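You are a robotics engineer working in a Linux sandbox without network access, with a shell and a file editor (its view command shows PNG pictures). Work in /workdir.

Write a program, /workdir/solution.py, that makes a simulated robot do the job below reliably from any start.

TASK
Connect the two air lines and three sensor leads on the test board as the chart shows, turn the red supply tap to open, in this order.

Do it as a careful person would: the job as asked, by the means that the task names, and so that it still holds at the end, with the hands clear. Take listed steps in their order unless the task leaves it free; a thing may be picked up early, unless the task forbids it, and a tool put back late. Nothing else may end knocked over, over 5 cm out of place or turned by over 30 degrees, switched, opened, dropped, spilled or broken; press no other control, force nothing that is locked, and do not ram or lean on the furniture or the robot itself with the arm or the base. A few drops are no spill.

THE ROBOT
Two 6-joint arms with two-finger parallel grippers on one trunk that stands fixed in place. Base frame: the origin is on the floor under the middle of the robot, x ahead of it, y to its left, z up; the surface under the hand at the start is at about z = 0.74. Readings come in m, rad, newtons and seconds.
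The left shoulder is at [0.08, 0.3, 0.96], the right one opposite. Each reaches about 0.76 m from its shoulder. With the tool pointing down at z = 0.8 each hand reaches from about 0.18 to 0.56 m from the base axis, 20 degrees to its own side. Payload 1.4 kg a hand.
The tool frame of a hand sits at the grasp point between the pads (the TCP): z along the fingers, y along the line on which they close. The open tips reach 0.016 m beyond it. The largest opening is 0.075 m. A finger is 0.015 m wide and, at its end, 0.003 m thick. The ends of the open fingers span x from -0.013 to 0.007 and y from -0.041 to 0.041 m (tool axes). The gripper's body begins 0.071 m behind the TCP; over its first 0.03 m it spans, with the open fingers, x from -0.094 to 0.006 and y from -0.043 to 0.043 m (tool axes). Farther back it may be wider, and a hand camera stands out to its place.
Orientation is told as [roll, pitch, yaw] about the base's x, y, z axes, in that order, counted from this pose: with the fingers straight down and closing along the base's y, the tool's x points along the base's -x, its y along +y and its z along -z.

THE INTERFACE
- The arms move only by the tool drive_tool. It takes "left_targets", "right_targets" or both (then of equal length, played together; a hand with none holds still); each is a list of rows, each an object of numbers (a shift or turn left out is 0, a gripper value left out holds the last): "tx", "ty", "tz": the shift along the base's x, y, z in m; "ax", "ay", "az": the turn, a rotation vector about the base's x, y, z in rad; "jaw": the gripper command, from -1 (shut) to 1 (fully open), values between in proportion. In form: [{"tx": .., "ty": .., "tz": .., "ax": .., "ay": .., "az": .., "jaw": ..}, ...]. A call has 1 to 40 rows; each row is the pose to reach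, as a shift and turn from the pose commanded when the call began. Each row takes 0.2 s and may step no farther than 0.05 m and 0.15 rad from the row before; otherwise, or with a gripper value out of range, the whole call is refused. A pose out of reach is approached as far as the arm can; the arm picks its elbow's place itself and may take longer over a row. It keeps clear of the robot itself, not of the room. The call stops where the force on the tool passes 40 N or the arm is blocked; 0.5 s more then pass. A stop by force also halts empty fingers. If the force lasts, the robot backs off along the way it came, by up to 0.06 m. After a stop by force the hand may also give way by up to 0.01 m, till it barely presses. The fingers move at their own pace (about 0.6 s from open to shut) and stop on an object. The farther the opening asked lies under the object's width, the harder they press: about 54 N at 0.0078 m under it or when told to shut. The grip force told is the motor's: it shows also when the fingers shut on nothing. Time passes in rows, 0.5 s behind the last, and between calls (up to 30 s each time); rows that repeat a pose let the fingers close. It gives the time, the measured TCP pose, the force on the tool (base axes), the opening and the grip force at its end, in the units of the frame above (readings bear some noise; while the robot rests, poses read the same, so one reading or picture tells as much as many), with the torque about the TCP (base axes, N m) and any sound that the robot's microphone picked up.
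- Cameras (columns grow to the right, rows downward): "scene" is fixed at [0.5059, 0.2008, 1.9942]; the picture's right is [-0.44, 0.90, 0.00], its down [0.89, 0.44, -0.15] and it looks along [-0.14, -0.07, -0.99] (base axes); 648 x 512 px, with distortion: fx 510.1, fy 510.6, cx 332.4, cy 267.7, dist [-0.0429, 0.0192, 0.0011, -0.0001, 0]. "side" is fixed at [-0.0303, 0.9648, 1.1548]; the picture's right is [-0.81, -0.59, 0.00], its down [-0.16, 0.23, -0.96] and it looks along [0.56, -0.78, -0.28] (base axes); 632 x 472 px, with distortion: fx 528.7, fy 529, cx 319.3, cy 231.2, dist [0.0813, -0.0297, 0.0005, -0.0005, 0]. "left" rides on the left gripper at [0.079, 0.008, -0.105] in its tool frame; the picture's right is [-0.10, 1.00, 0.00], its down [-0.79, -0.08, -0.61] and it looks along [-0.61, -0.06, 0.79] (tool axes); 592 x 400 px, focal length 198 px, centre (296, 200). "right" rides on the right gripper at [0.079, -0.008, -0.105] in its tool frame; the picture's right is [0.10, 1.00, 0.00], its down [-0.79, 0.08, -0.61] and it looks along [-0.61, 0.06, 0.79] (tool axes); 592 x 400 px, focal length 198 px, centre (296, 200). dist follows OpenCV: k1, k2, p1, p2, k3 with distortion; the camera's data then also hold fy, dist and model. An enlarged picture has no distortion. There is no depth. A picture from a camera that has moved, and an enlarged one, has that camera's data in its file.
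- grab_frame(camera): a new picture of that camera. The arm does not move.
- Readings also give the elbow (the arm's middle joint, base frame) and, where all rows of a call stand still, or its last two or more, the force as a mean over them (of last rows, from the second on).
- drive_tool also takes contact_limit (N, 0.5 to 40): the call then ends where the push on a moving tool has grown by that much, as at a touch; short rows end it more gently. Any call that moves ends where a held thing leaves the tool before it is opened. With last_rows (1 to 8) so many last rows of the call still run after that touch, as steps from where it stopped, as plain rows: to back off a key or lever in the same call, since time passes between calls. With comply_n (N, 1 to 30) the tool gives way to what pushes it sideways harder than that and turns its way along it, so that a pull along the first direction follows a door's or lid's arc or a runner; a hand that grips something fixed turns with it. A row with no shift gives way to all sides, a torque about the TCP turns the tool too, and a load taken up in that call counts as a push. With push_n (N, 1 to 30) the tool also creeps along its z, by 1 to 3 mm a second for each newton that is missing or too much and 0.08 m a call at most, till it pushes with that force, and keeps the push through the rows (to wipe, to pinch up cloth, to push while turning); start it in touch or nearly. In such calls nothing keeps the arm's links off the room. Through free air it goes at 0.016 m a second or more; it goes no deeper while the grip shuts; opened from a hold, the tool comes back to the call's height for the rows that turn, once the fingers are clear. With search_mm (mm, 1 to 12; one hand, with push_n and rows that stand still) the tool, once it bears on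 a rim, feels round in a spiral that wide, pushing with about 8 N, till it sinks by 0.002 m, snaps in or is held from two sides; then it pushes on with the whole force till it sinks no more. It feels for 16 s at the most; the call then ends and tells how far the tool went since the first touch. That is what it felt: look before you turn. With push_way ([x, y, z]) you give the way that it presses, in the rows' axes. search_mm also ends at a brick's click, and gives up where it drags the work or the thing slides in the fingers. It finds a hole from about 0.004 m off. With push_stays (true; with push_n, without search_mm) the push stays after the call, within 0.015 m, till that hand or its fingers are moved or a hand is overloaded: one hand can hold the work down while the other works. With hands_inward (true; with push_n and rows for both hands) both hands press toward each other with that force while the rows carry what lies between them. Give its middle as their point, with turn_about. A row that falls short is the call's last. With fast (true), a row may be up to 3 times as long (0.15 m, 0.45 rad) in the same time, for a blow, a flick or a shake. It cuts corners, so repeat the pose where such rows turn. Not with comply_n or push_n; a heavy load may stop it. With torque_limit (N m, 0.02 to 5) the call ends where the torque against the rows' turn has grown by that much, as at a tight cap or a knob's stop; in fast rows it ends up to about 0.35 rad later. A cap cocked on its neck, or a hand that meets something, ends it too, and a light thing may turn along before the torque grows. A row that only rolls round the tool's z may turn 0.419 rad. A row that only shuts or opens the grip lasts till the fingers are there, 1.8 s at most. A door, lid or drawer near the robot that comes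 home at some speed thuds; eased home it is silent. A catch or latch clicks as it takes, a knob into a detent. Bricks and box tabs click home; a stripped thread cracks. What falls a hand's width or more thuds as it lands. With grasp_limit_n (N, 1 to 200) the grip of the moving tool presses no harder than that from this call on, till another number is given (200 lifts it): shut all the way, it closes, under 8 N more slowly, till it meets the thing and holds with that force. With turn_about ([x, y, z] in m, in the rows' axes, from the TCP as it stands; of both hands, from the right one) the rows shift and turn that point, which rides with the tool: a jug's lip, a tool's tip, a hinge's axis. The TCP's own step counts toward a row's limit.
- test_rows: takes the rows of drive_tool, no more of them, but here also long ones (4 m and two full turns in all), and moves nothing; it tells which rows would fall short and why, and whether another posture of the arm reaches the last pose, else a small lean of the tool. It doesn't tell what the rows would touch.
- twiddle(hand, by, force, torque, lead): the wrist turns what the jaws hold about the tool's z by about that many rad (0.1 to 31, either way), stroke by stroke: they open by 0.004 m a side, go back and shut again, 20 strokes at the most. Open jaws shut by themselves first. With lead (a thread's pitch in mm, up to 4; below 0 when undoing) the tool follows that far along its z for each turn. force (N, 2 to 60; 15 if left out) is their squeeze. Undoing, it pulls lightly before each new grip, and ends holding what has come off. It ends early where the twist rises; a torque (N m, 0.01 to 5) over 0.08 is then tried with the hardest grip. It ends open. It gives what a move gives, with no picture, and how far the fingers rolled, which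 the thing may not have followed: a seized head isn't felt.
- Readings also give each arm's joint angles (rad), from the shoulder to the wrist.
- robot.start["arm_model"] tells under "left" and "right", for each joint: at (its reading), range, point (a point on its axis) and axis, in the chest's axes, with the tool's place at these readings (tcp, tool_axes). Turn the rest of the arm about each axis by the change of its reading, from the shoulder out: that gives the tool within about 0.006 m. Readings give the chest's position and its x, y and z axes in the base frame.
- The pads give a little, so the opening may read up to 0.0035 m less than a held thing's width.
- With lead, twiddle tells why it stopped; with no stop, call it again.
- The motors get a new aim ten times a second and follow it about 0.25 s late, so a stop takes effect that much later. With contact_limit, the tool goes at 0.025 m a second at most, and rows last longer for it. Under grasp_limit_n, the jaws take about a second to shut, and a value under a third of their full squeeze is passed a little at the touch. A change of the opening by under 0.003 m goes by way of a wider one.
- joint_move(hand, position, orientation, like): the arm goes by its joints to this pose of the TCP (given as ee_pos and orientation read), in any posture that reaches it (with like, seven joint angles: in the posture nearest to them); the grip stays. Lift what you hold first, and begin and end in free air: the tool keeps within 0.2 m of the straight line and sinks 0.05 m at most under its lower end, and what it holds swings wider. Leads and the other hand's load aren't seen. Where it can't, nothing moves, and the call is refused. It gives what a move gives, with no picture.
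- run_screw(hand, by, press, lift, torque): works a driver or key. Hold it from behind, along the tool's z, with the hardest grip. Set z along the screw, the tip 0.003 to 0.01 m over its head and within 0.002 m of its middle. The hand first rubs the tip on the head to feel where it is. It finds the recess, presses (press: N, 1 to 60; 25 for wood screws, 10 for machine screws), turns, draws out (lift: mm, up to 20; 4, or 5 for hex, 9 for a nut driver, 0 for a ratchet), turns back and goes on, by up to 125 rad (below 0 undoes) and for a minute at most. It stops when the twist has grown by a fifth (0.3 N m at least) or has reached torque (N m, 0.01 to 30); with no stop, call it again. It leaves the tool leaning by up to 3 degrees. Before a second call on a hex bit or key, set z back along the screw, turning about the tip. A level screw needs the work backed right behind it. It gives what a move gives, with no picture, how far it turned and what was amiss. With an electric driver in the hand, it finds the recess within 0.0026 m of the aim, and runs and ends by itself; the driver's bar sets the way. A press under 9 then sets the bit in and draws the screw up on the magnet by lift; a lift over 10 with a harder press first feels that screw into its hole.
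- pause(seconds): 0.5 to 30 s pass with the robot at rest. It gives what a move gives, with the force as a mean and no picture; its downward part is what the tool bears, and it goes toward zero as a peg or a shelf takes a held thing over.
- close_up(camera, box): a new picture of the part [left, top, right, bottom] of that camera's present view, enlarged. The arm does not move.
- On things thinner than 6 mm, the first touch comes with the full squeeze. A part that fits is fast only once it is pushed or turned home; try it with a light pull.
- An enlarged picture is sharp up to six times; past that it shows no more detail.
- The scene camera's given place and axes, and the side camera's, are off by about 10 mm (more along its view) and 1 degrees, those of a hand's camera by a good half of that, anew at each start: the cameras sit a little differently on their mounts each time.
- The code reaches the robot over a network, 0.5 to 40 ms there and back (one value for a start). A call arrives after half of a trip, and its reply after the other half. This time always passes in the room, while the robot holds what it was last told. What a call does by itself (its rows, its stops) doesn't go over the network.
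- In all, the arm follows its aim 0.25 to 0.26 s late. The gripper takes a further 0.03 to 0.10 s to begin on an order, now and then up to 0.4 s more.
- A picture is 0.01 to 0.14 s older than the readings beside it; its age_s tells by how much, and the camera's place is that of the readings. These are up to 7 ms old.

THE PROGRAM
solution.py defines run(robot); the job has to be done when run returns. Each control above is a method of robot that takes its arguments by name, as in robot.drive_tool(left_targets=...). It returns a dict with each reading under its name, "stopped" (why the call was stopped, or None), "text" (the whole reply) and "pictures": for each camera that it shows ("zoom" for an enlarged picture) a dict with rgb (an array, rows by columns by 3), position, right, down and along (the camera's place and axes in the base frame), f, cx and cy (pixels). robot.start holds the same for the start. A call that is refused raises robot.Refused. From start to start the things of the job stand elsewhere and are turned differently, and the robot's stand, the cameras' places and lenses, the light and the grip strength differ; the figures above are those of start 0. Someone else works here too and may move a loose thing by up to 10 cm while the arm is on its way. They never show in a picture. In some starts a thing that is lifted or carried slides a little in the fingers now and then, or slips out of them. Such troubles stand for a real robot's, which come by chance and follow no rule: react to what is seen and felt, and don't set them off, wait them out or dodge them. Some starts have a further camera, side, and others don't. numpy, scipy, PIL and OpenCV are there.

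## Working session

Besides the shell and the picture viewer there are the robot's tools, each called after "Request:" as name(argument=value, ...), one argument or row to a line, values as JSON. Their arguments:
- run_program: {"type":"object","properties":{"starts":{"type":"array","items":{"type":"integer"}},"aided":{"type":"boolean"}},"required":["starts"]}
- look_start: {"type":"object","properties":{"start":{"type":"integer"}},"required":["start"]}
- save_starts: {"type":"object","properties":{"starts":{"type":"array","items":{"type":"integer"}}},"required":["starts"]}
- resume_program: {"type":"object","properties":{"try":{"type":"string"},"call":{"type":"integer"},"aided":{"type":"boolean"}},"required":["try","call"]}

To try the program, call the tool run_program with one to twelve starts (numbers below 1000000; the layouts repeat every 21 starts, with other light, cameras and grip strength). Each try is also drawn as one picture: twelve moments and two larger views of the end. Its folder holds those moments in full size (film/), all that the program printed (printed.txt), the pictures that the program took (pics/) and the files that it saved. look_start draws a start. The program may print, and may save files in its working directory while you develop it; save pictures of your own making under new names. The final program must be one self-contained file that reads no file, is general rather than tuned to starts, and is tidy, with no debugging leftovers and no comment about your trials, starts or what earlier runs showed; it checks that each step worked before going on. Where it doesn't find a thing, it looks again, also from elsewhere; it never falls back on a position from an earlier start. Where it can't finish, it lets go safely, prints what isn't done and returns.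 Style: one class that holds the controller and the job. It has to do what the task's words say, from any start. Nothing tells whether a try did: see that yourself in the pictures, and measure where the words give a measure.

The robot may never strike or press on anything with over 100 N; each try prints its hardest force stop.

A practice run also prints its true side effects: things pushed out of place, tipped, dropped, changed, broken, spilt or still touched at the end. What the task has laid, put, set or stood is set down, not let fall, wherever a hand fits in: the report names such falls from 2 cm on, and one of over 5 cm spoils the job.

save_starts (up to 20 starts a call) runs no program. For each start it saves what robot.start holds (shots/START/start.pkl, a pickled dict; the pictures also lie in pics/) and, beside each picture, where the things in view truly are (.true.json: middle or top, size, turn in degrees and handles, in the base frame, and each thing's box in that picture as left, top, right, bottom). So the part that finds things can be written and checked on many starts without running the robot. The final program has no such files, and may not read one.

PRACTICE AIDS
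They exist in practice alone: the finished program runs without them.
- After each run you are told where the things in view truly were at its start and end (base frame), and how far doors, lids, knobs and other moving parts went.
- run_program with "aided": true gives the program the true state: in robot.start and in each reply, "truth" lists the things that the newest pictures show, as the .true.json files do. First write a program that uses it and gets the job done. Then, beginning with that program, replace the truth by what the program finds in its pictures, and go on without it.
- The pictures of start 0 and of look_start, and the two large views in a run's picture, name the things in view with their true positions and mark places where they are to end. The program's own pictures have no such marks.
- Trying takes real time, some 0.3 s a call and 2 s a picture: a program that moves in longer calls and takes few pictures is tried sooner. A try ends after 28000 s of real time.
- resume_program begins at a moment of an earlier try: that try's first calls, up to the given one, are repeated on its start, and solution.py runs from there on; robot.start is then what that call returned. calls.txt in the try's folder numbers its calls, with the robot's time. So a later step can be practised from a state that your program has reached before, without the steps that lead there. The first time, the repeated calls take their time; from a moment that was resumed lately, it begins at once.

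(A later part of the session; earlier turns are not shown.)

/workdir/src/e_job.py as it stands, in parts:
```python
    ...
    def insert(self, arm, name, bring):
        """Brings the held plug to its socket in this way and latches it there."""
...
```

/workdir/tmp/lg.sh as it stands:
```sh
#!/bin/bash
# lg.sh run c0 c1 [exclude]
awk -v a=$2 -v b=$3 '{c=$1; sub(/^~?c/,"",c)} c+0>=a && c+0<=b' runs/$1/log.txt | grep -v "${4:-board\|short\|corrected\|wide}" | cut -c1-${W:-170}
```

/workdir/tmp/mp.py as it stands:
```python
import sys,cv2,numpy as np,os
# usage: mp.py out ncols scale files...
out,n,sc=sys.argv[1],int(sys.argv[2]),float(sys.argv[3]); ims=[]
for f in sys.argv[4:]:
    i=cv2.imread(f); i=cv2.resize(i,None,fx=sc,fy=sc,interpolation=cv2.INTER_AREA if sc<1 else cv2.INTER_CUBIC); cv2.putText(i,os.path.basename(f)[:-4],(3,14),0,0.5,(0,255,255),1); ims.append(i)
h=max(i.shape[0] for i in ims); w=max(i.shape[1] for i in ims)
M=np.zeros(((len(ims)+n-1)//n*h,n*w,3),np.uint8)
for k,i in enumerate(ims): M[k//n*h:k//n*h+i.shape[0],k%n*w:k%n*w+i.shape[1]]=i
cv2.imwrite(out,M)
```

View /workdir/tmp/m.png

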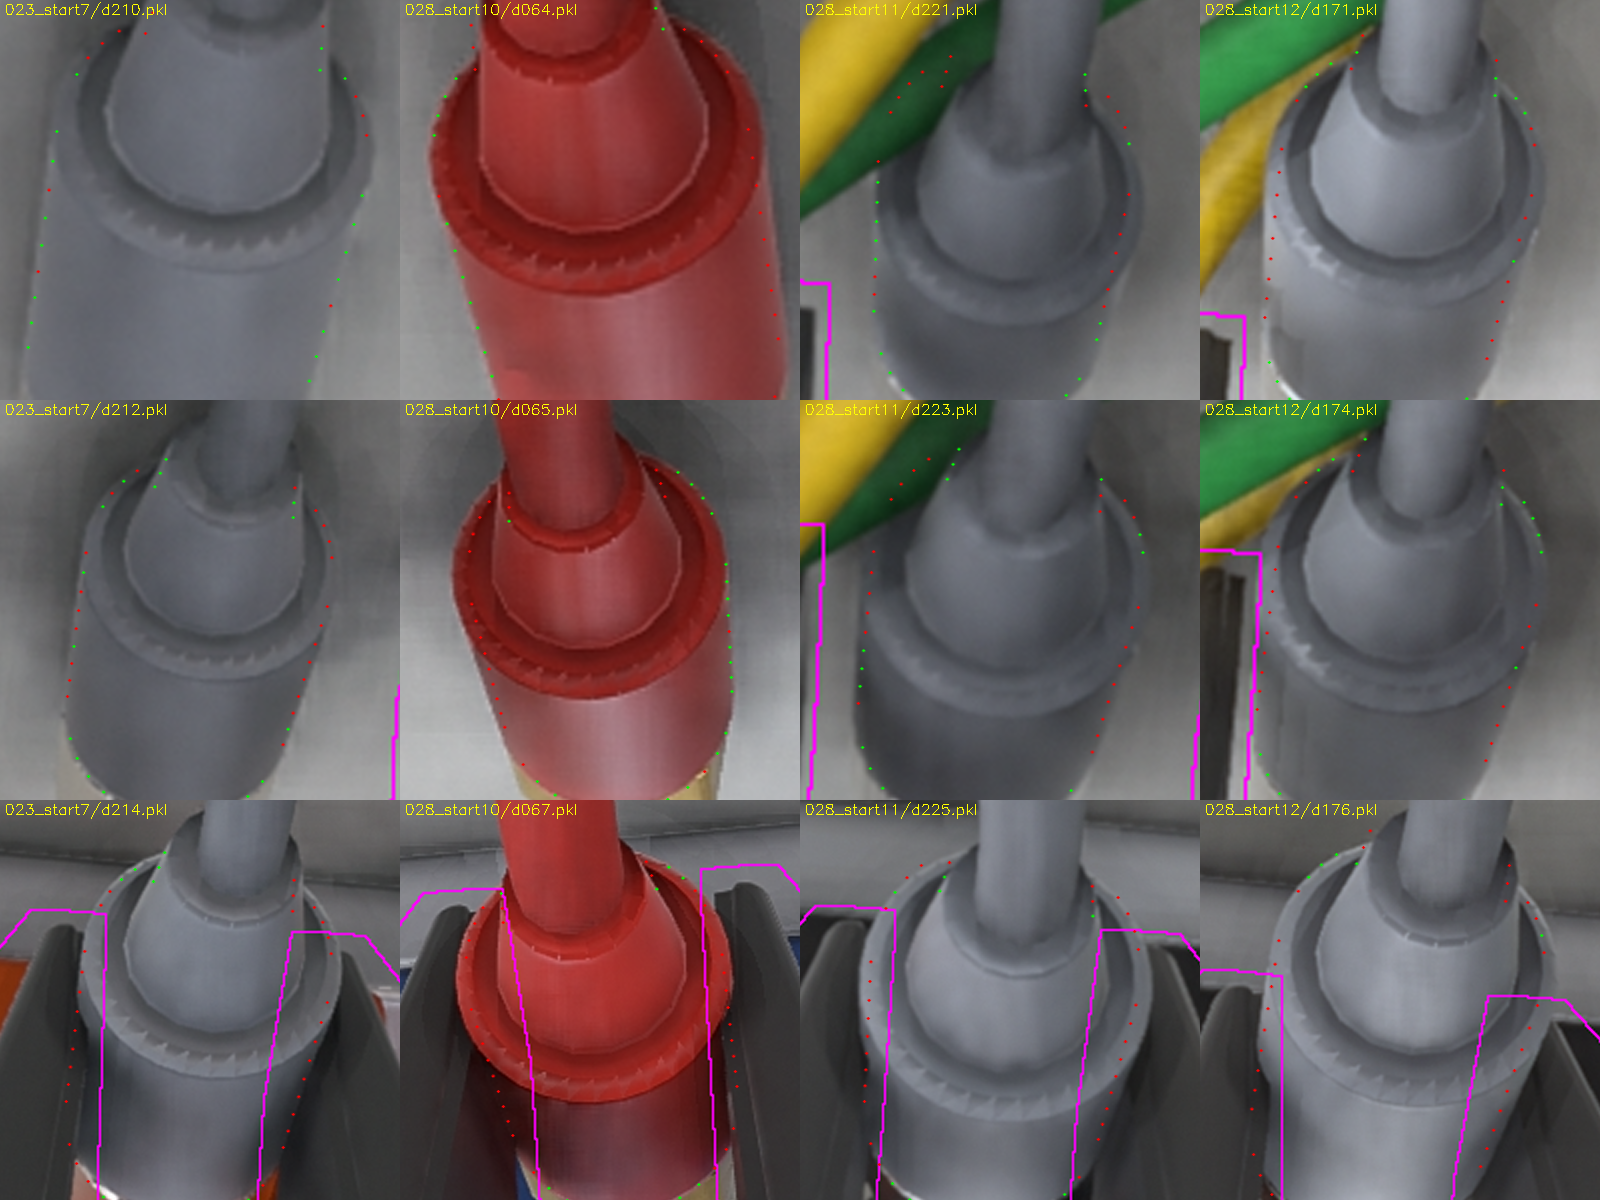

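```bash
cd /workdir; W=200 tmp/lg.sh 028_start9 162 210 'board\|corrected'; python3 - <<'EOF'
import sys; sys.path.insert(0,'/workdir/tmp'); from raw import raw
import numpy as np
R=raw('/workdir/runs/028_start9')
for c in range(162,182):
    n,k,r=R[c]
    print(c,n,len(k.get('left_targets',[])),np.round(np.array(r.get('left_ee_pos',[0]))*1000),r.get('left_orientation'),r.get('left_width'),[(*[round(x*1000) for x in t['centre']],round(t['yaw']+90)) for t in r.get('truth') or [] if t['name'].startswith('blue air plug')])
EOF
```

```text
c162 t200 SETBACK the blue plug did not latch in OPEN
c162 t200 rest [384 511 748] 0
c162 t200 lane 0 1 0.305
c163 t208 carried ((404 503 774 0) (436 291 782 0))
~c169 t218<71> wide
c170 t218<72> found blue [419 294 779] -1.37 0.832  not loose
c171 t218<73> found blue [419 293 779] -0.977 0.834  not loose
c173 t223   short [-1.2 8.9 -21.0 5.9 4.9 0.5] miss [-1.5 -2.5 -1.5]
~c174 t223<74> wide
~c179 t228<75> wide
c180 t228<76> found blue [416 293 781] -0.187 0.708  not loose
c182 t228<77> found blue [416 293 781] -0.157 0.706  not loose
c183 t234   short [-6.9 -15.1 6.2 -74.8 51.1 -35.7] miss [-2.9 -22.6 -6.1]
~c184 t234<78> wide
c188 t239   short [11.1 1.7 21.0 -6.8 -35.5 36.6] miss [0.4 13.3 6.8]
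~c189 t239<79> wide
~c192 t242<80> wide
~c197 t247<81> wide
c198 t247<82> found blue [414 291 779] 0.959 0.921  not loose
c200 t247<83> found blue [415 291 779] 1.01 0.922  not loose
c200 t247 plans 7 [0.00] () truth (((377 146 893 3) (436 291 782 1)))
c200 t247 ===== UNPLUG A [28.0 0.0 0.0] ((377 146 893 3) (436 291 782 1))
c201 t252 SOUND heard thud
~c207 t257 hold 13.6
c208 t260 SOUND heard pop
c208 t260 pulled 42 [34.9 -0.0 -2.5] thudpop 13.5 ((344 244 753 -64) (401 291 783 0))
c208 t260 hoist [397 -31 746] 0.0536
c210 t274   short [2.9 -23.9 -7.0 -7.1 0.2 -9.4] miss [10.2 0.1 -12.2]
c210 t274 carried ((376 288 1059 183) (411 289 1347 4))
c210 t274 aloft (((376 288 1059 183) (411 289 1347 4)) ((541 683 747 -3) (538 633 747 -3)))
162 drive_tool 5 [396. 347. 794.] [-0.056, -0.463, 0.087] 0.0135 [(413, 346, 783, 0), (436, 291, 782, 0)]
163 drive_tool 38 [384. 506. 785.] [-0.049, -0.461, 0.073] 0.0135 [(404, 503, 774, 0), (436, 291, 782, 0)]
164 drive_tool 9 [384. 508. 758.] [-0.042, -0.462, 0.066] 0.0135 [(404, 504, 748, -1), (436, 291, 782, 0)]
165 drive_tool 3 [385. 507. 758.] [-0.042, -0.466, 0.066] 0.0135 [(404, 505, 748, -1), (436, 291, 782, 0)]
166 drive_tool 4 [385. 507. 758.] [-0.043, -0.466, 0.068] 0.0278 [(400, 510, 747, 39), (436, 291, 782, 0)]
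167 drive_tool 6 [374. 503. 785.] [-0.058, -0.45, 0.076] 0.0278 [(388, 506, 773, 39), (436, 291, 782, 0)]
168 drive_tool 10 [376. 528. 930.] [-0.021, -0.202, 0.058] 0.0133 [(394, 529, 914, 2), (436, 291, 782, 0)]
169 close_up 0 [0] None None [(394, 529, 914, 2), (436, 291, 782, 0)]
170 close_up 0 [0] None None [(394, 528, 914, 2), (436, 291, 782, 0)]
171 close_up 0 [0] None None [(394, 528, 914, 2), (436, 291, 782, 0)]
172 close_up 0 [0] None None [(394, 528, 914, 2), (436, 291, 782, 0)]
173 drive_tool 8 [498. 547. 951.] [-0.033, -0.405, 0.061] 0.0133 [(519, 548, 938, -1), (436, 291, 782, -1)]
174 close_up 0 [0] None None [(519, 548, 938, -1), (436, 291, 782, -1)]
175 close_up 0 [0] None None [(519, 548, 938, -1), (436, 291, 782, -1)]
176 close_up 0 [0] None None [(519, 548, 938, -1), (436, 291, 782, -1)]
177 close_up 0 [0] None None [(519, 548, 938, -1), (436, 291, 782, -1)]
178 drive_tool 10 [376. 328. 907.] [0.012, 0.016, 0.044] 0.0133 [(391, 329, 888, 3), (436, 291, 782, -1)]
179 close_up 0 [0] None None [(391, 329, 888, 3), (436, 291, 782, -1)]
180 close_up 0 [0] None None [(391, 329, 888, 3), (436, 291, 782, -1)]
181 close_up 0 [0] None None [(391, 329, 888, 3), (436, 291, 782, -1)]
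```

```bash
cd /workdir; W=200 tmp/lg.sh 028_start6 160 190 'board\|corrected\|tip'; W=200 tmp/lg.sh 028_start6 232 246 'board\|corrected\|tip'; ls shots/6/pics 2>/dev/null || ls shots/6; head -3 runs/028_start6/calls.txt
```

```text
c160 t202 pressed 12 [8.2 -0.0 0.7] [-9.3 0.3 -4.7] ((436 301 782 0) (429 139 783 0))
c161 t204 TEXT (stopped in row 4 (left hand): the arm was blocked)
~c161 t204 SOUND heard snap
c161 t204 snap 20 ((436 301 782 0) (436 139 782 1))
~c167 t213<72> wide
~c172 t218<73> wide
c173 t218<74> found blue [602 382 747] 19 1  
c173 t218<75> found blue [625 318 745] 17.1 1  
c173 t218 plans 2 [0.00] ((blue 308 [0.20 0.17] (12.5 [24.0 -8.0 0.0])) (blue 445 [0.00 0.37] None)) truth (((605 379 749 18) (626 315 748 17)))
c175 t222<76> sight [597 383 747] 19.9 4.34 1 clutter [0.04 0.00]
c175 t222 ===== blue OPEN [597 383 747] 19.9 [0.04 0.00] inward hoist 
~c177 t224<77> sight [596 383 747] 20 5.05 1 clutter [0.18 0.02]
c179 t226<78> grip miss [1.3 -0.7 3.0] 5.91 0.993 747 [0.1 0.2 2.3]
c181 t228<79> grip miss [0.59 -0.61 1.45] 6.22 0.979 747 [2.1 1.1 5.7]
~c182 t230 hold 13.4
c182 t230 hoist [408 -66 746] 0.664
c184 t244   short [-11.9 -9.6 -9.0 -5.0 -17.3 8.3] miss [5.4 -2.2 -10.2]
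c184 t244 carried ((598 374 1350 -3) (573 368 935 144))
c184 t244 aloft (((598 374 1350 -3) (573 368 935 144)) ((436 301 782 0) (436 139 782 0)))
c186 t258 carried ((410 -86 1248 -30) (336 -56 842 116))
c189 t276 carried ((391 247 792 1) (238 223 502 227))
c232 t317<98> found blue [427 254 778] 1.64 1  not loose
c232 t317 plans 7 [0.00] () truth (((436 249 782 0) (262 210 534 256)))
c232 t317 ===== UNPLUG OPEN [28.0 0.0 0.0] ((436 249 782 0) (262 210 534 256))
~c239 t327 hold 13.6
c240 t330 SOUND heard pop
c240 t330 pulled 42 [35.4 0.5 -3.4] snappop 13.6 ((401 249 784 0) (254 215 507 246))
c240 t330 hoist [367 573 746] 0.928
c242 t344   short [2.0 -26.0 -3.9 -3.6 -4.7 -1.0] miss [10.4 -0.9 -11.0]
c242 t344 carried ((412 247 1351 -12) (353 240 940 134))
c242 t344 aloft (((412 247 1351 -12) (353 240 940 134)) ((436 301 782 0) (436 139 782 0)))
c244 t354   short [29.2 8.3 -1.2 35.8 27.3 -33.0] miss [-5.9 3.2 10.3]
c244 t354 carried ((372 583 1264 14) (313 553 856 160))
000_left.json
000_left.png
000_left.true.json
000_right.json
000_right.png
000_right.true.json
000_scene.json
000_scene.png
000_scene.true.json
000_side.json
000_side.png
000_side.true.json
1 3.8 s drive_tool
2 3.8 s close_up
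3 5.4 s drive_tool
```

```bash
cd /workdir; python3 tmp/mk_replay.py runs/028_start6 186 189 blue 7 side; sed -i "s/^        g=robot.grab_frame(camera='side')/        g=robot.close_up(camera='scene',box=[100,60,500,376]); cv2.imwrite(f'y{i:03d}.png',g['pictures']['zoom']['rgb'][...,::-1]); g=robot.grab_frame(camera='side')/" solution.py; tail -8 solution.py | cut -c1-200
```

```text
83
    f=open('log.txt','w'); p=np.zeros(6)
    for i in range(0,len(P),7):
        rows=[dict(zip(('tx','ty','tz','ax','ay','az'),np.r_[x[:3]-p[:3],(Ro.from_rotvec(x[3:])*Ro.from_rotvec(p[3:]).inv()).as_rotvec()].tolist())) for x in P[i:i+7]]
        p=P[i:i+7][-1]
        r=robot.drive_tool(left_targets=rows)
        g=robot.close_up(camera='scene',box=[100,60,500,376]); cv2.imwrite(f'y{i:03d}.png',g['pictures']['zoom']['rgb'][...,::-1]); g=robot.grab_frame(camera='side')
        cv2.imwrite(f'x{i:03d}.png',g['pictures']['side']['rgb'][...,::-1])
        print(i,round(r['clock'],1),[(*[round(x*1000) for x in t['centre']],round(t['yaw']+90)%180) for t in r['truth'] if t['name'].startswith('blue') and 'plug' in t['name']],file=f,flush=True)
```

Request:
resume_program(
  try="028_start6",
  call=186,
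  aided=true,
)

```text
start 6: the program ran to its end; ended at 282 s after 36 calls; force stops 0; side effects: tr blue line a is still touched; picture: runs/029_start6/film.png
truly, at the start (base frame, m): blue air line middle [0.512, 0.325, 0.784]; blue air plug middle [0.605, 0.38, 0.748], turned -72.0 degrees; blue air plug middle [0.618, 0.331, 0.747], turned -70.0 degrees; red air line middle [0.425, 0.466, 0.744]; red air plug middle [0.544, 0.501, 0.747], turned -85.0 degrees; red air plug middle [0.548, 0.451, 0.747], turned -85.0 degrees; yellow sensor lead middle [0.487, -0.28, 0.743]; yellow sensor plug middle [0.597, -0.317, 0.747], turned -107.0 degrees; green sensor lead middle [0.374, -0.395, 0.743]; green sensor plug middle [0.491, -0.361, 0.747], turned -85.0 degrees; green sensor plug middle [0.495, -0.411, 0.747], turned -85.0 degrees; grey sensor lead middle [0.274, -0.567, 0.743]; grey sensor plug middle [0.38, -0.507, 0.747], turned -73.0 degrees; grey sensor plug middle [0.394, -0.555, 0.747], turned -73.0 degrees; red supply tap middle [0.494, 0.165, 0.834], turned to 0.0 degrees (shut 0.0, open 90.0)
truly, at the end (base frame, m): blue air line middle [0.266, 0.209, 0.775]; blue air plug middle [0.392, 0.248, 0.792], turned -89.0 degrees; blue air plug middle [0.357, 0.114, 0.748], turned -140.0 degrees; red air line middle [0.321, 0.22, 0.762]; red air plug middle [0.436, 0.301, 0.782], turned -90.0 degrees; red air plug middle [0.436, 0.139, 0.782], turned -90.0 degrees; yellow sensor lead middle [0.487, -0.28, 0.743]; yellow sensor plug middle [0.597, -0.317, 0.747], turned -107.0 degrees; green sensor lead middle [0.374, -0.395, 0.743]; green sensor plug middle [0.491, -0.361, 0.747], turned -85.0 degrees; green sensor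 plug middle [0.495, -0.411, 0.747], turned -85.0 degrees; grey sensor lead middle [0.274, -0.567, 0.743]; grey sensor plug middle [0.38, -0.507, 0.747], turned -73.0 degrees; grey sensor plug middle [0.394, -0.555, 0.747], turned -73.0 degrees; red supply tap middle [0.494, 0.165, 0.834], turned to 0.0 degrees (shut 0.0, open 90.0); connection chart middle [0.759, 0.007, 0.873], turned -101.0 degrees
truly, parts that move: red supply tap turns from 0 (shut) to 90 (open) degrees: 0 at the start, 0 to 0 on the way, 0 at the end
```

```bash
cd /workdir; cat runs/029_start6/log.txt; python3 tmp/mp.py tmp/m.png 4 0.62 runs/029_start6/x*.png
```

```text
0 259.6 [(410, -49, 1206, 152), (329, -35, 803, 121)]
7 261.6 [(408, -12, 1170, 154), (320, 16, 770, 121)]
14 263.6 [(407, 29, 1133, 156), (326, 17, 767, 156)]
21 265.6 [(404, 69, 1092, 159), (320, 31, 762, 19)]
28 267.7 [(401, 109, 1051, 162), (256, 18, 758, 16)]
35 269.7 [(402, 147, 1016, 166), (248, 42, 751, 36)]
42 271.7 [(398, 188, 966, 169), (249, 49, 748, 64)]
49 273.7 [(395, 230, 926, 173), (258, 69, 748, 69)]
56 275.7 [(392, 248, 886, 177), (362, 110, 748, 126)]
63 277.7 [(392, 247, 854, 1), (357, 112, 748, 128)]
70 279.7 [(390, 248, 810, 1), (357, 113, 749, 132)]
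77 281.5 [(392, 248, 792, 1), (357, 114, 748, 130)]
```

View /workdir/tmp/m.png

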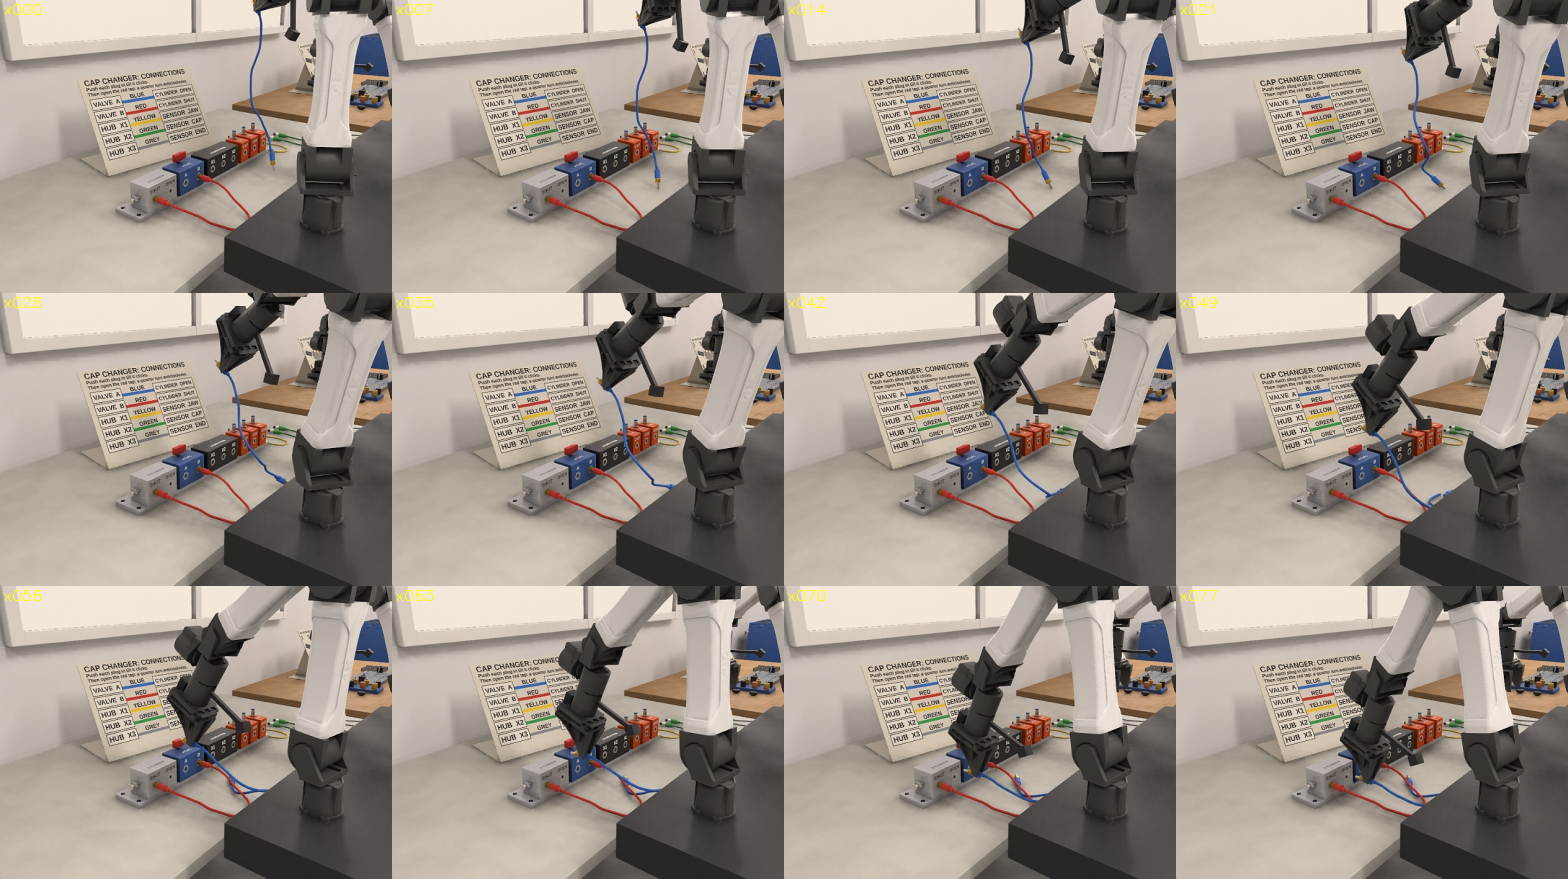

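```bash
cd /workdir && wc -l src/* && cat src/a_head.py && cat src/d_ctl.py
```

```text
  137 src/a_head.py
  541 src/b_vis.py
  199 src/c_kin.py
  204 src/d_ctl.py
  597 src/e_job.py
    4 src/f_run.py
 1682 total
"""Plugs the air lines and sensor leads into the test board, then opens the supply tap.

Everything is measured with the hand cameras. A model of the board and a model of a plug are
fitted to the edges in the pictures, so that each move is made relative to what the hand sees.
Lengths are in metres and angles in radians.
"""
from contextlib import suppress
from itertools import product
from types import SimpleNamespace

import cv2
import numpy as np
from scipy import ndimage
from scipy.optimize import least_squares
from scipy.spatial.transform import Rotation

MM = 0.001
DEG = np.pi / 180
X, Y, Z = np.eye(3)
TOOL_DOWN = np.diag([-1.0, 1.0, -1.0])
JOINTS = [0, 1, 3, 4, 5, 6]
TABLE_Z = 0.74
CLEAR_Z, HOIST_Z, HOIST_REACH = 0.87, 1.35, 0.53
FRONT_LIMIT, SIDE_LIMIT = 0.255, 0.58
STAND_BOX = np.array([[-0.2, -0.445, 0.0], [0.18, 0.445, 0.842]])
SPARE_TRIES = 14

# The chart: for each lead, the hand on its side and its two sockets, in the order in which they are mostly filled.
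CHART = {
    "blue": ("left", "A", "OPEN"),
    "red": ("left", "B", "SHUT"),
    "yellow": ("right", "JAW", "X1"),
    "green": ("right", "CAP", "X2"),
    "grey": ("right", "END", "X3"),
}
LEAD_OF = {name: colour for colour, (_, *names) in CHART.items() for name in names}

# The board's frame: origin on its front face, midway between the valve's sockets; x into the
# face, y to the left, z up. A block is (right side, left side, colour, sockets).
BLOCKS = [
    (60 * MM, 160 * MM, "steel", {"SHUT": 135.9 * MM, "OPEN": 84.0 * MM}),
    (-50 * MM, 50 * MM, "blue", {"A": 26.0 * MM, "B": -26.0 * MM}),
    (-215 * MM, -66 * MM, "black", {"X1": -89.3 * MM, "X2": -140.6 * MM, "X3": -192.0 * MM}),
    (-277 * MM, -235 * MM, "orange", {"CAP": -256.2 * MM}),
    (-333 * MM, -291 * MM, "orange", {"JAW": -312.5 * MM}),
    (-390 * MM, -348 * MM, "orange", {"END": -368.8 * MM}),
]
SOCKETS = {name: y for block in BLOCKS for name, y in block[3].items()}
SOCKET_HEIGHT = 43 * MM
BLOCK_TOP, BLOCK_FOOT, BLOCK_SETBACK = 35.6 * MM, -29.4 * MM, 1.4 * MM
RING_RADII = (9.95 * MM, 6.7 * MM)
HOLE_RADIUS = {"steel": 3.4 * MM, "blue": 3.4 * MM, "orange": 4.8 * MM}
# What the hand must keep out of: the plate, the blocks, the sensor heads, the tap and the rod end.
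BOARD_BOXES = np.array([[[0, -414, -45], [86, 186, -29]], [[0, -391, -45], [60, 161, 36]], [[38, -377, 0], [54, -248, 66]],
                        [[22, -24, 0], [70, 24, 62]], [[15, 160, -14], [45, 180, 14]]]) * MM
SEAT_BOXES = np.array([[[-50, -8, -8], [0, 8, 8]], [[-70, -12, -12], [-50, 12, 3]]]) * MM
BOARD_ENDS = {"left": 186 * MM, "right": -414 * MM}
SCREWS = [np.array([x, y, -29.4]) * MM for x in (15.5, 72) for y in (175.6, -403.6)]
TAP_MIDDLE, TAP_HALF_SIZE, TAP_ROUNDING = np.array([46, 0, 52]) * MM, np.array([6, 22, 9]) * MM, 2 * MM
FACE_RGB = {"steel": (140, 143, 150), "blue": (40, 75, 140), "black": (35, 35, 35), "orange": (200, 65, 20)}
RING_RGB, PLATE_RGB, HOLE_RGB = (175, 172, 160), (135, 135, 142), (45, 45, 45)

# A plug's frame: origin at the rear of its barrel, with distances counted toward the nose.
PLUG_RADIUS = 7.5 * MM
AIR_PLUG = SimpleNamespace(barrel=22 * MM, collar=34 * MM, tip=47.5 * MM, home=33 * MM, boot=(3.9 * MM, 5 * MM))
SENSOR_PLUG = SimpleNamespace(barrel=23 * MM, collar=35 * MM, tip=44 * MM, home=35 * MM, boot=(3.6 * MM, 4.8 * MM))
BOOT_LENGTH = 10 * MM
LEAD_LENGTH, LEAD_RADIUS, LEAD_STEP = 420 * MM, 3 * MM, 5 * MM

# Colour lies in the plane of log blue/red and log green/magenta, with the table as white.
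# Each class has a hue, a half-width of that hue and a least saturation.
HUES = {"blue": (-5 * DEG, 22 * DEG, 0.42), "red": (213 * DEG, 16 * DEG, 0.4), "yellow": (150 * DEG, 18 * DEG, 0.3),
        "green": (80 * DEG, 28 * DEG, 0.2), "brass": (158 * DEG, 14 * DEG, 0.3), "orange": (183 * DEG, 13 * DEG, 0.7)}
# The mix of red, green and blue in which each colour stands out from anything neutral.
OPPONENT = {"blue": (-1, 0, 1), "red": (1, -1, 0), "yellow": (0.3, 0.7, -1), "green": (-0.5, 1, -0.5),
            "grey": (-5, 0, 5), "brass": (0.3, 0.7, -1)}

# One finger in the tool frame: x, thickness and z at its corners, as a lower and an upper hull.
FINGER = (np.array([[7, 3, 16], [-6, 3, 16], [7, 7, -5], [-26, 7, -5], [7, 19, -26], [-45, 15, -26]]) * MM,
          np.array([[7, 19, -26], [-45, 15, -26], [7, 33, -50], [-94, 22, -52], [7, 33, -70], [-94, 25, -70]]) * MM)
FINGER_TIP = np.array([7, 0, 16]) * MM
FULL_OPENING = 75 * MM
PICK_OPENING, PINCH_OPENING = 32 * MM, 20 * MM
# A plug that trails on its lead rolls easily, so leads are drawn slowly: this far in each row.
LEAD_PACE = 5 * MM

# How far each joint's aim must lead it before friction lets it move, and its stiffness in N m.
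SLACK = np.array([0.0085, 0.021, 0.016, 0.019, 0.015, 0.010])
STIFFNESS = np.array([80.0, 80.0, 80.0, 11.0, 10.0, 10.0])
# How far the joints' zeros, the tool's attitude and the board's pose may be from what is first taken for them.
DOUBTS = np.array([0.01, 0.01, 0.01, 0.04, 0.04, 0.04, 0.03, 0.03, 0.03, 0.1, 0.1, 0.005, 0.1])
LOST_AIM = 0.015
STRAIGHT_ELBOW = 0.45
JOINT_MARGIN = 0.06


def unit(v):
    return v / np.maximum(np.linalg.norm(v, axis=-1, keepdims=True), 1e-12)


def turn(vector):
    """Rotation matrix of a rotation vector."""
    return cv2.Rodrigues(np.asarray(vector, float))[0]


def turn_vector(matrix):
    return Rotation.from_matrix(matrix).as_rotvec()


def attitude(pitch, yaw=0.0, roll=0.0):
    """Tool axes with the fingers pitched forward, rolled about the heading, and the heading yawed."""
    return turn(yaw * Z) @ turn(roll * X) @ turn(-pitch * Y) @ TOOL_DOWN


def heading(angle):
    return np.array([np.cos(angle), np.sin(angle), 0.0])


def wrap(angle):
    return (angle + np.pi) % (2 * np.pi) - np.pi


def plug_shape(colour):
    return AIR_PLUG if CHART[colour][0] == "left" else SENSOR_PLUG


def middle_of(plug):
    return plug.rear + 11 * MM * plug.axis


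def length(v):
    return float(np.linalg.norm(v))


def bearing(v):
    return np.arctan2(v[1], v[0])



class Setback(Exception):
    """A step did not work; the job may try it again."""


class BoardJob:
    """Moves the arms, looks through the hand cameras and does the job."""

    def __init__(self, robot):
        self.robot = robot
        self.now = robot.start
        self.sounds = ""
        self.seated = set()
        self.failures = []
        self.views = []
        self.curls = {}
        self.arms = {name: make_arm(robot.start, name) for name in ("left", "right")}
        for arm in self.arms.values():
            arm.aim = self.joints(arm)
            position, axes = self.pose(arm)
            view = make_view(robot.start["pictures"][arm.name])
            arm.camera = SimpleNamespace(eye=axes.T @ (view.eye - position), axes=view.axes @ axes, f=view.f, centre=view.centre + 0.5)

    # ------------------------------------------------------------------------------- moving

    def read_pose(self, arm):
        axes = Rotation.from_euler("xyz", self.now[f"{arm.name}_orientation"]).as_matrix() @ TOOL_DOWN
        return np.array(self.now[f"{arm.name}_ee_pos"]), axes

    def joints(self, arm):
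        """The joint angles at which the motors' model has the tool where it is read."""
        read = np.array(self.now[f"{arm.name}_joint angles"])[JOINTS]
        return solve(arm.motors, *self.read_pose(arm), read, (read - 0.3, read + 0.3))[0]

    def pose(self, arm):
        """Where the tool truly is, as far as that has been learnt."""
        return forward(arm, self.joints(arm))[:2]

    def width(self, arm):
        return self.now[f"{arm.name}_width"]

    def drive(self, arm, aims, opening=None, **options):
        """Plays joint aims as rows of the tool; tells whether they all ran."""
        steps, last = [], arm.aim
        for aim in aims:
            (before, before_axes, _), (after, after_axes, _) = forward(arm, last), forward(arm, aim)
            count = int(max(length(after - before) / 0.044, length(turn_vector(after_axes @ before_axes.T)) / 0.135)) + 1
            steps += [last + (aim - last) * (k + 1) / count for k in range(count)]
            last = aim
        for first in range(0, len(steps), 40):
            origin, origin_axes, _ = forward(arm.motors, arm.aim)
            rows = []
            for aim in steps[first:first + 40]:
                position, axes, _ = forward(arm.motors, aim)
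                numbers = np.r_[position - origin, turn_vector(axes @ origin_axes.T)].tolist()
                rows.append(dict(zip(("tx", "ty", "tz", "ax", "ay", "az"), numbers)))
                if opening is not None:
                    rows[-1]["jaw"] = 2 * opening / FULL_OPENING - 1
            self.now = self.robot.drive_tool(**{f"{arm.name}_targets": rows}, **options)
            self.sounds += str(self.now.get("heard", ""))
            arm.aim = aim
            if self.now["stopped"]:
                arm.aim, arm.aim_doubt[:] = self.joints(arm), LOST_AIM ** 2
                return False
        return True

    def move(self, arm, *poses, opening=None, pace=25 * MM, free=True, **options):
        """Takes the tool through these poses, leading each moving joint by its slack; tells whether it got through."""
        path = plan_path(arm, self.joints(arm), poses, pace)
        run_up = path - path[np.maximum(np.arange(len(path)) - 3, 0)]
        aims = list(path + arm.slack * np.clip(run_up / 0.002, -1, 1))
        done = self.drive(arm, aims[1:] + aims[-1:], opening, **options)
        if done and free:
            dbg('  short', (path[-1] - self.joints(arm)) / MM, 'miss', (self.pose(arm)[0] - poses[-1][0]) / MM) if np.abs(path[-1] - self.joints(arm)).max() > 0.02 or length(self.pose(arm)[0] - poses[-1][0]) > 8 * MM else 0  #dbg
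            learn_aim(arm, path[-1], self.joints(arm), run_up[-1])
        return done

    def travel(self, arm, position, axes, opening=None):
        """Moves an empty hand to a pose by way of a height that clears the board."""
        here, here_axes = self.pose(arm)
        poses = [(position, axes)]
        if length((position - here)[:2]) > 40 * MM or length(turn_vector(axes @ here_axes.T)) > 25 * DEG:
            if here[2] < CLEAR_Z - 10 * MM:
                self.move(arm, (np.r_[here[:2], CLEAR_Z], here_axes), pace=30 * MM)
            poses.insert(0, (np.r_[position[:2], max(position[2], CLEAR_Z)], axes))
        if not self.move(arm, *poses, opening=opening, pace=35 * MM):
            raise Setback(f"the {arm.name} hand met something on its way")

    def set_fingers(self, arm, opening):
        self.drive(arm, [arm.aim] * 4, opening)

    # ------------------------------------------------------------------------------ looking

    def look(self, arm, point=None, zoom=1.0):
        """A picture from the hand's camera, enlarged round a point."""
        position, axes = self.pose(arm)
        if point is None:
            reply, key = self.robot.grab_frame(camera=arm.name), arm.name
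        else:
            local = arm.camera.axes @ (axes.T @ (point - position) - arm.camera.eye)
            half = arm.camera.centre / zoom
            middle = np.clip(arm.camera.centre + arm.camera.f * local[:2] / max(local[2], 20 * MM),
                             half, 2 * arm.camera.centre - half)
            box = np.round(np.r_[middle - half, middle + half]).astype(int).tolist()
            reply, key = self.robot.close_up(camera=arm.name, box=box), "zoom"
        self.sounds += str(reply.get("heard", ""))
        view = make_view(reply["pictures"][key], arm.white)
        view.eye, view.axes = position + axes @ arm.camera.eye, arm.camera.axes @ axes.T
        hide_hand(view, position, axes, self.width(arm))
        return view

    def look_down(self, arm, point):
        """A wide picture of the table round a point, from as nearly above it as the arm reaches."""
        poses = []
        for pitch in np.array([0, 12, -12, 24, -24, 36]) * DEG:
            axes = attitude(pitch)
            sight = attitude(pitch + 11 * DEG)[:, 2]
            position = np.r_[point[:2], TABLE_Z] + 0.27 * sight / sight[2] - axes @ arm.camera.eye
            poses.append((np.r_[position[:2], max(position[2], 0.895)], axes))
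        self.travel(arm, *max(poses, key=lambda pose: min(spare_reach(arm, *pose), 0.15)), 0.0)
        return self.look(arm, np.r_[point[:2], TABLE_Z], 1.4)

    def sight_fingers(self, arm):
        """How far the camera sits off its given place, judged by where it sees the fingertips."""
        position, axes = self.pose(arm)
        tips = position + (FINGER_TIP + np.outer((-1, 1), Y) * (self.width(arm) / 2 + 1.8 * MM)) @ axes.T
        view = self.look(arm, tips.mean(0), 3.0)
        seen = find_fingertips(view, project(view, tips))
        if seen is None:
            return None
        rays = unit(ray(view, seen))
        across = np.eye(3) - rays[:, :, None] * rays[:, None, :]
        eye = np.linalg.solve(across.sum(0), np.einsum("nij,nj->i", across, tips))
        return axes.T @ (eye - view.eye), view.white

    def calibrate(self, arm):
        """Sets up a hand's camera over bare table; two openings must give the same result."""
        for x, y in ((0.33, 0.14), (0.3, 0.06), (0.3, 0.24), (0.36, 0.34)):
            self.travel(arm, np.array([x, arm.side * y, 0.85]), attitude(-10 * DEG), FULL_OPENING)
            found = [self.sight_fingers(arm)]
            self.set_fingers(arm, 50 * MM)
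            found.append(self.sight_fingers(arm))
            dbg('calibrate', arm.name, [f and f[0] / MM for f in found])  #dbg
            if all(found) and length(found[0][0] - found[1][0]) < 3.5 * MM:
                arm.camera.eye += 0.7 * found[0][0] + 0.3 * found[1][0]
                arm.white = found[0][1]
                return
        raise Setback(f"the {arm.name} camera does not see its fingertips")

    def socket(self, arm, name):
        origin, axes = arm.board
        return origin + axes[:, 1] * SOCKETS[name]

    def seat(self, arm, name):
        """The plug that belongs in a socket, as it lies when it is home."""
        colour, axis = LEAD_OF[name], arm.board[1][:, 0]
        return SimpleNamespace(colour=colour, rear=self.socket(arm, name) - plug_shape(colour).home * axis, axis=axis)

    def see_board(self, arm, view, board, near, doubt):
        """Updates where this arm has the board, from a guess; tells whether the picture bore it out."""
        fit = fit_board(view, *board, near, doubt, self.seated)
        good = fit.count >= 35 and fit.share > 0.5
        dbg('board', fit.count, fit.share, fit.params[:3] / MM, turn_vector(fit.axes) / DEG, view=view, edges=fit.edges, good=fit.good, quiet=good and doubt < 20 * MM and fit.share > 0.65, extra=(board, near, doubt, set(self.seated), fit.origin, fit.axes))  #dbg
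        if good:
            arm.board = fit.origin, fit.axes
            joints, (position, axes) = self.joints(arm), self.pose(arm)
            if all(np.abs(joints - sighting[0]).max() > 0.1 for sighting in arm.sightings):
                arm.sightings.append((joints, near, (fit.origin + fit.axes @ near - position) @ axes, axes.T @ fit.axes))
        return good

    def find_board(self, arm):
        """Finds the board by its blue valve and orange sensors, then fits its face."""
        for x, y in ((0.42, 0.14), (0.38, 0.05), (0.4, 0.25), (0.45, -0.02)):
            self.travel(arm, np.array([x, y - 0.2 * (arm.side < 0), 0.9]), attitude(15 * DEG), 0.0)
            view = self.look(arm)
            for origin, axes in guess_board(view):
                near = Y * np.clip((view.eye - origin) @ axes[:, 1], -0.25, 0.05)
                if self.see_board(arm, self.look(arm, origin + axes @ near, 2.0), (origin, axes), near, 30 * MM):
                    return
        raise Setback("the test board was not found")

    def study_board(self, arm):
        """Looks at the board in several postures, which shows where the arm truly is in each."""
        inner, outer = ("A", "OPEN") if arm.side > 0 else ("X3", "JAW")
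        for name, outward, above, pitch, yaw in ((inner, 0, 45, 26, 0), (inner, -50, 50, 26, 35), (inner, 0, 115, -5, 0),
                                                 (outer, 50, 115, 5, 0), (outer, 90, 45, 26, -40), (outer, 30, 45, 34, 0)):
            correct_arm(arm)
            place = self.socket(arm, name) + np.array([-70, arm.side * outward, above]) * MM
            self.travel(arm, place, attitude(pitch * DEG, arm.side * yaw * DEG), 60 * MM)
            view = self.look(arm, self.socket(arm, name), 2.2)
            self.see_board(arm, view, arm.board, SOCKETS[name] * Y, (30 if len(arm.sightings) < 3 else 15) * MM)
        if len(arm.sightings) < 4:
            arm.sightings, arm.board = [], None
            raise Setback("the test board does not show clearly")

    def see_socket(self, arm, name, doubt=8 * MM):
        """Fits the board round a socket and returns the picture."""
        view = self.look(arm, arm.board[0] + arm.board[1][:, 1] * np.clip(SOCKETS[name], -0.335, 0.1), 2.2)
        if arm.held:
            hide_plug(view, self.held_plug(arm))
        if not any(self.see_board(arm, view, arm.board, SOCKETS[name] * Y, reach) for reach in (doubt, 30 * MM)):
            raise Setback(f"socket {name} is not to be seen")
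        return view
```

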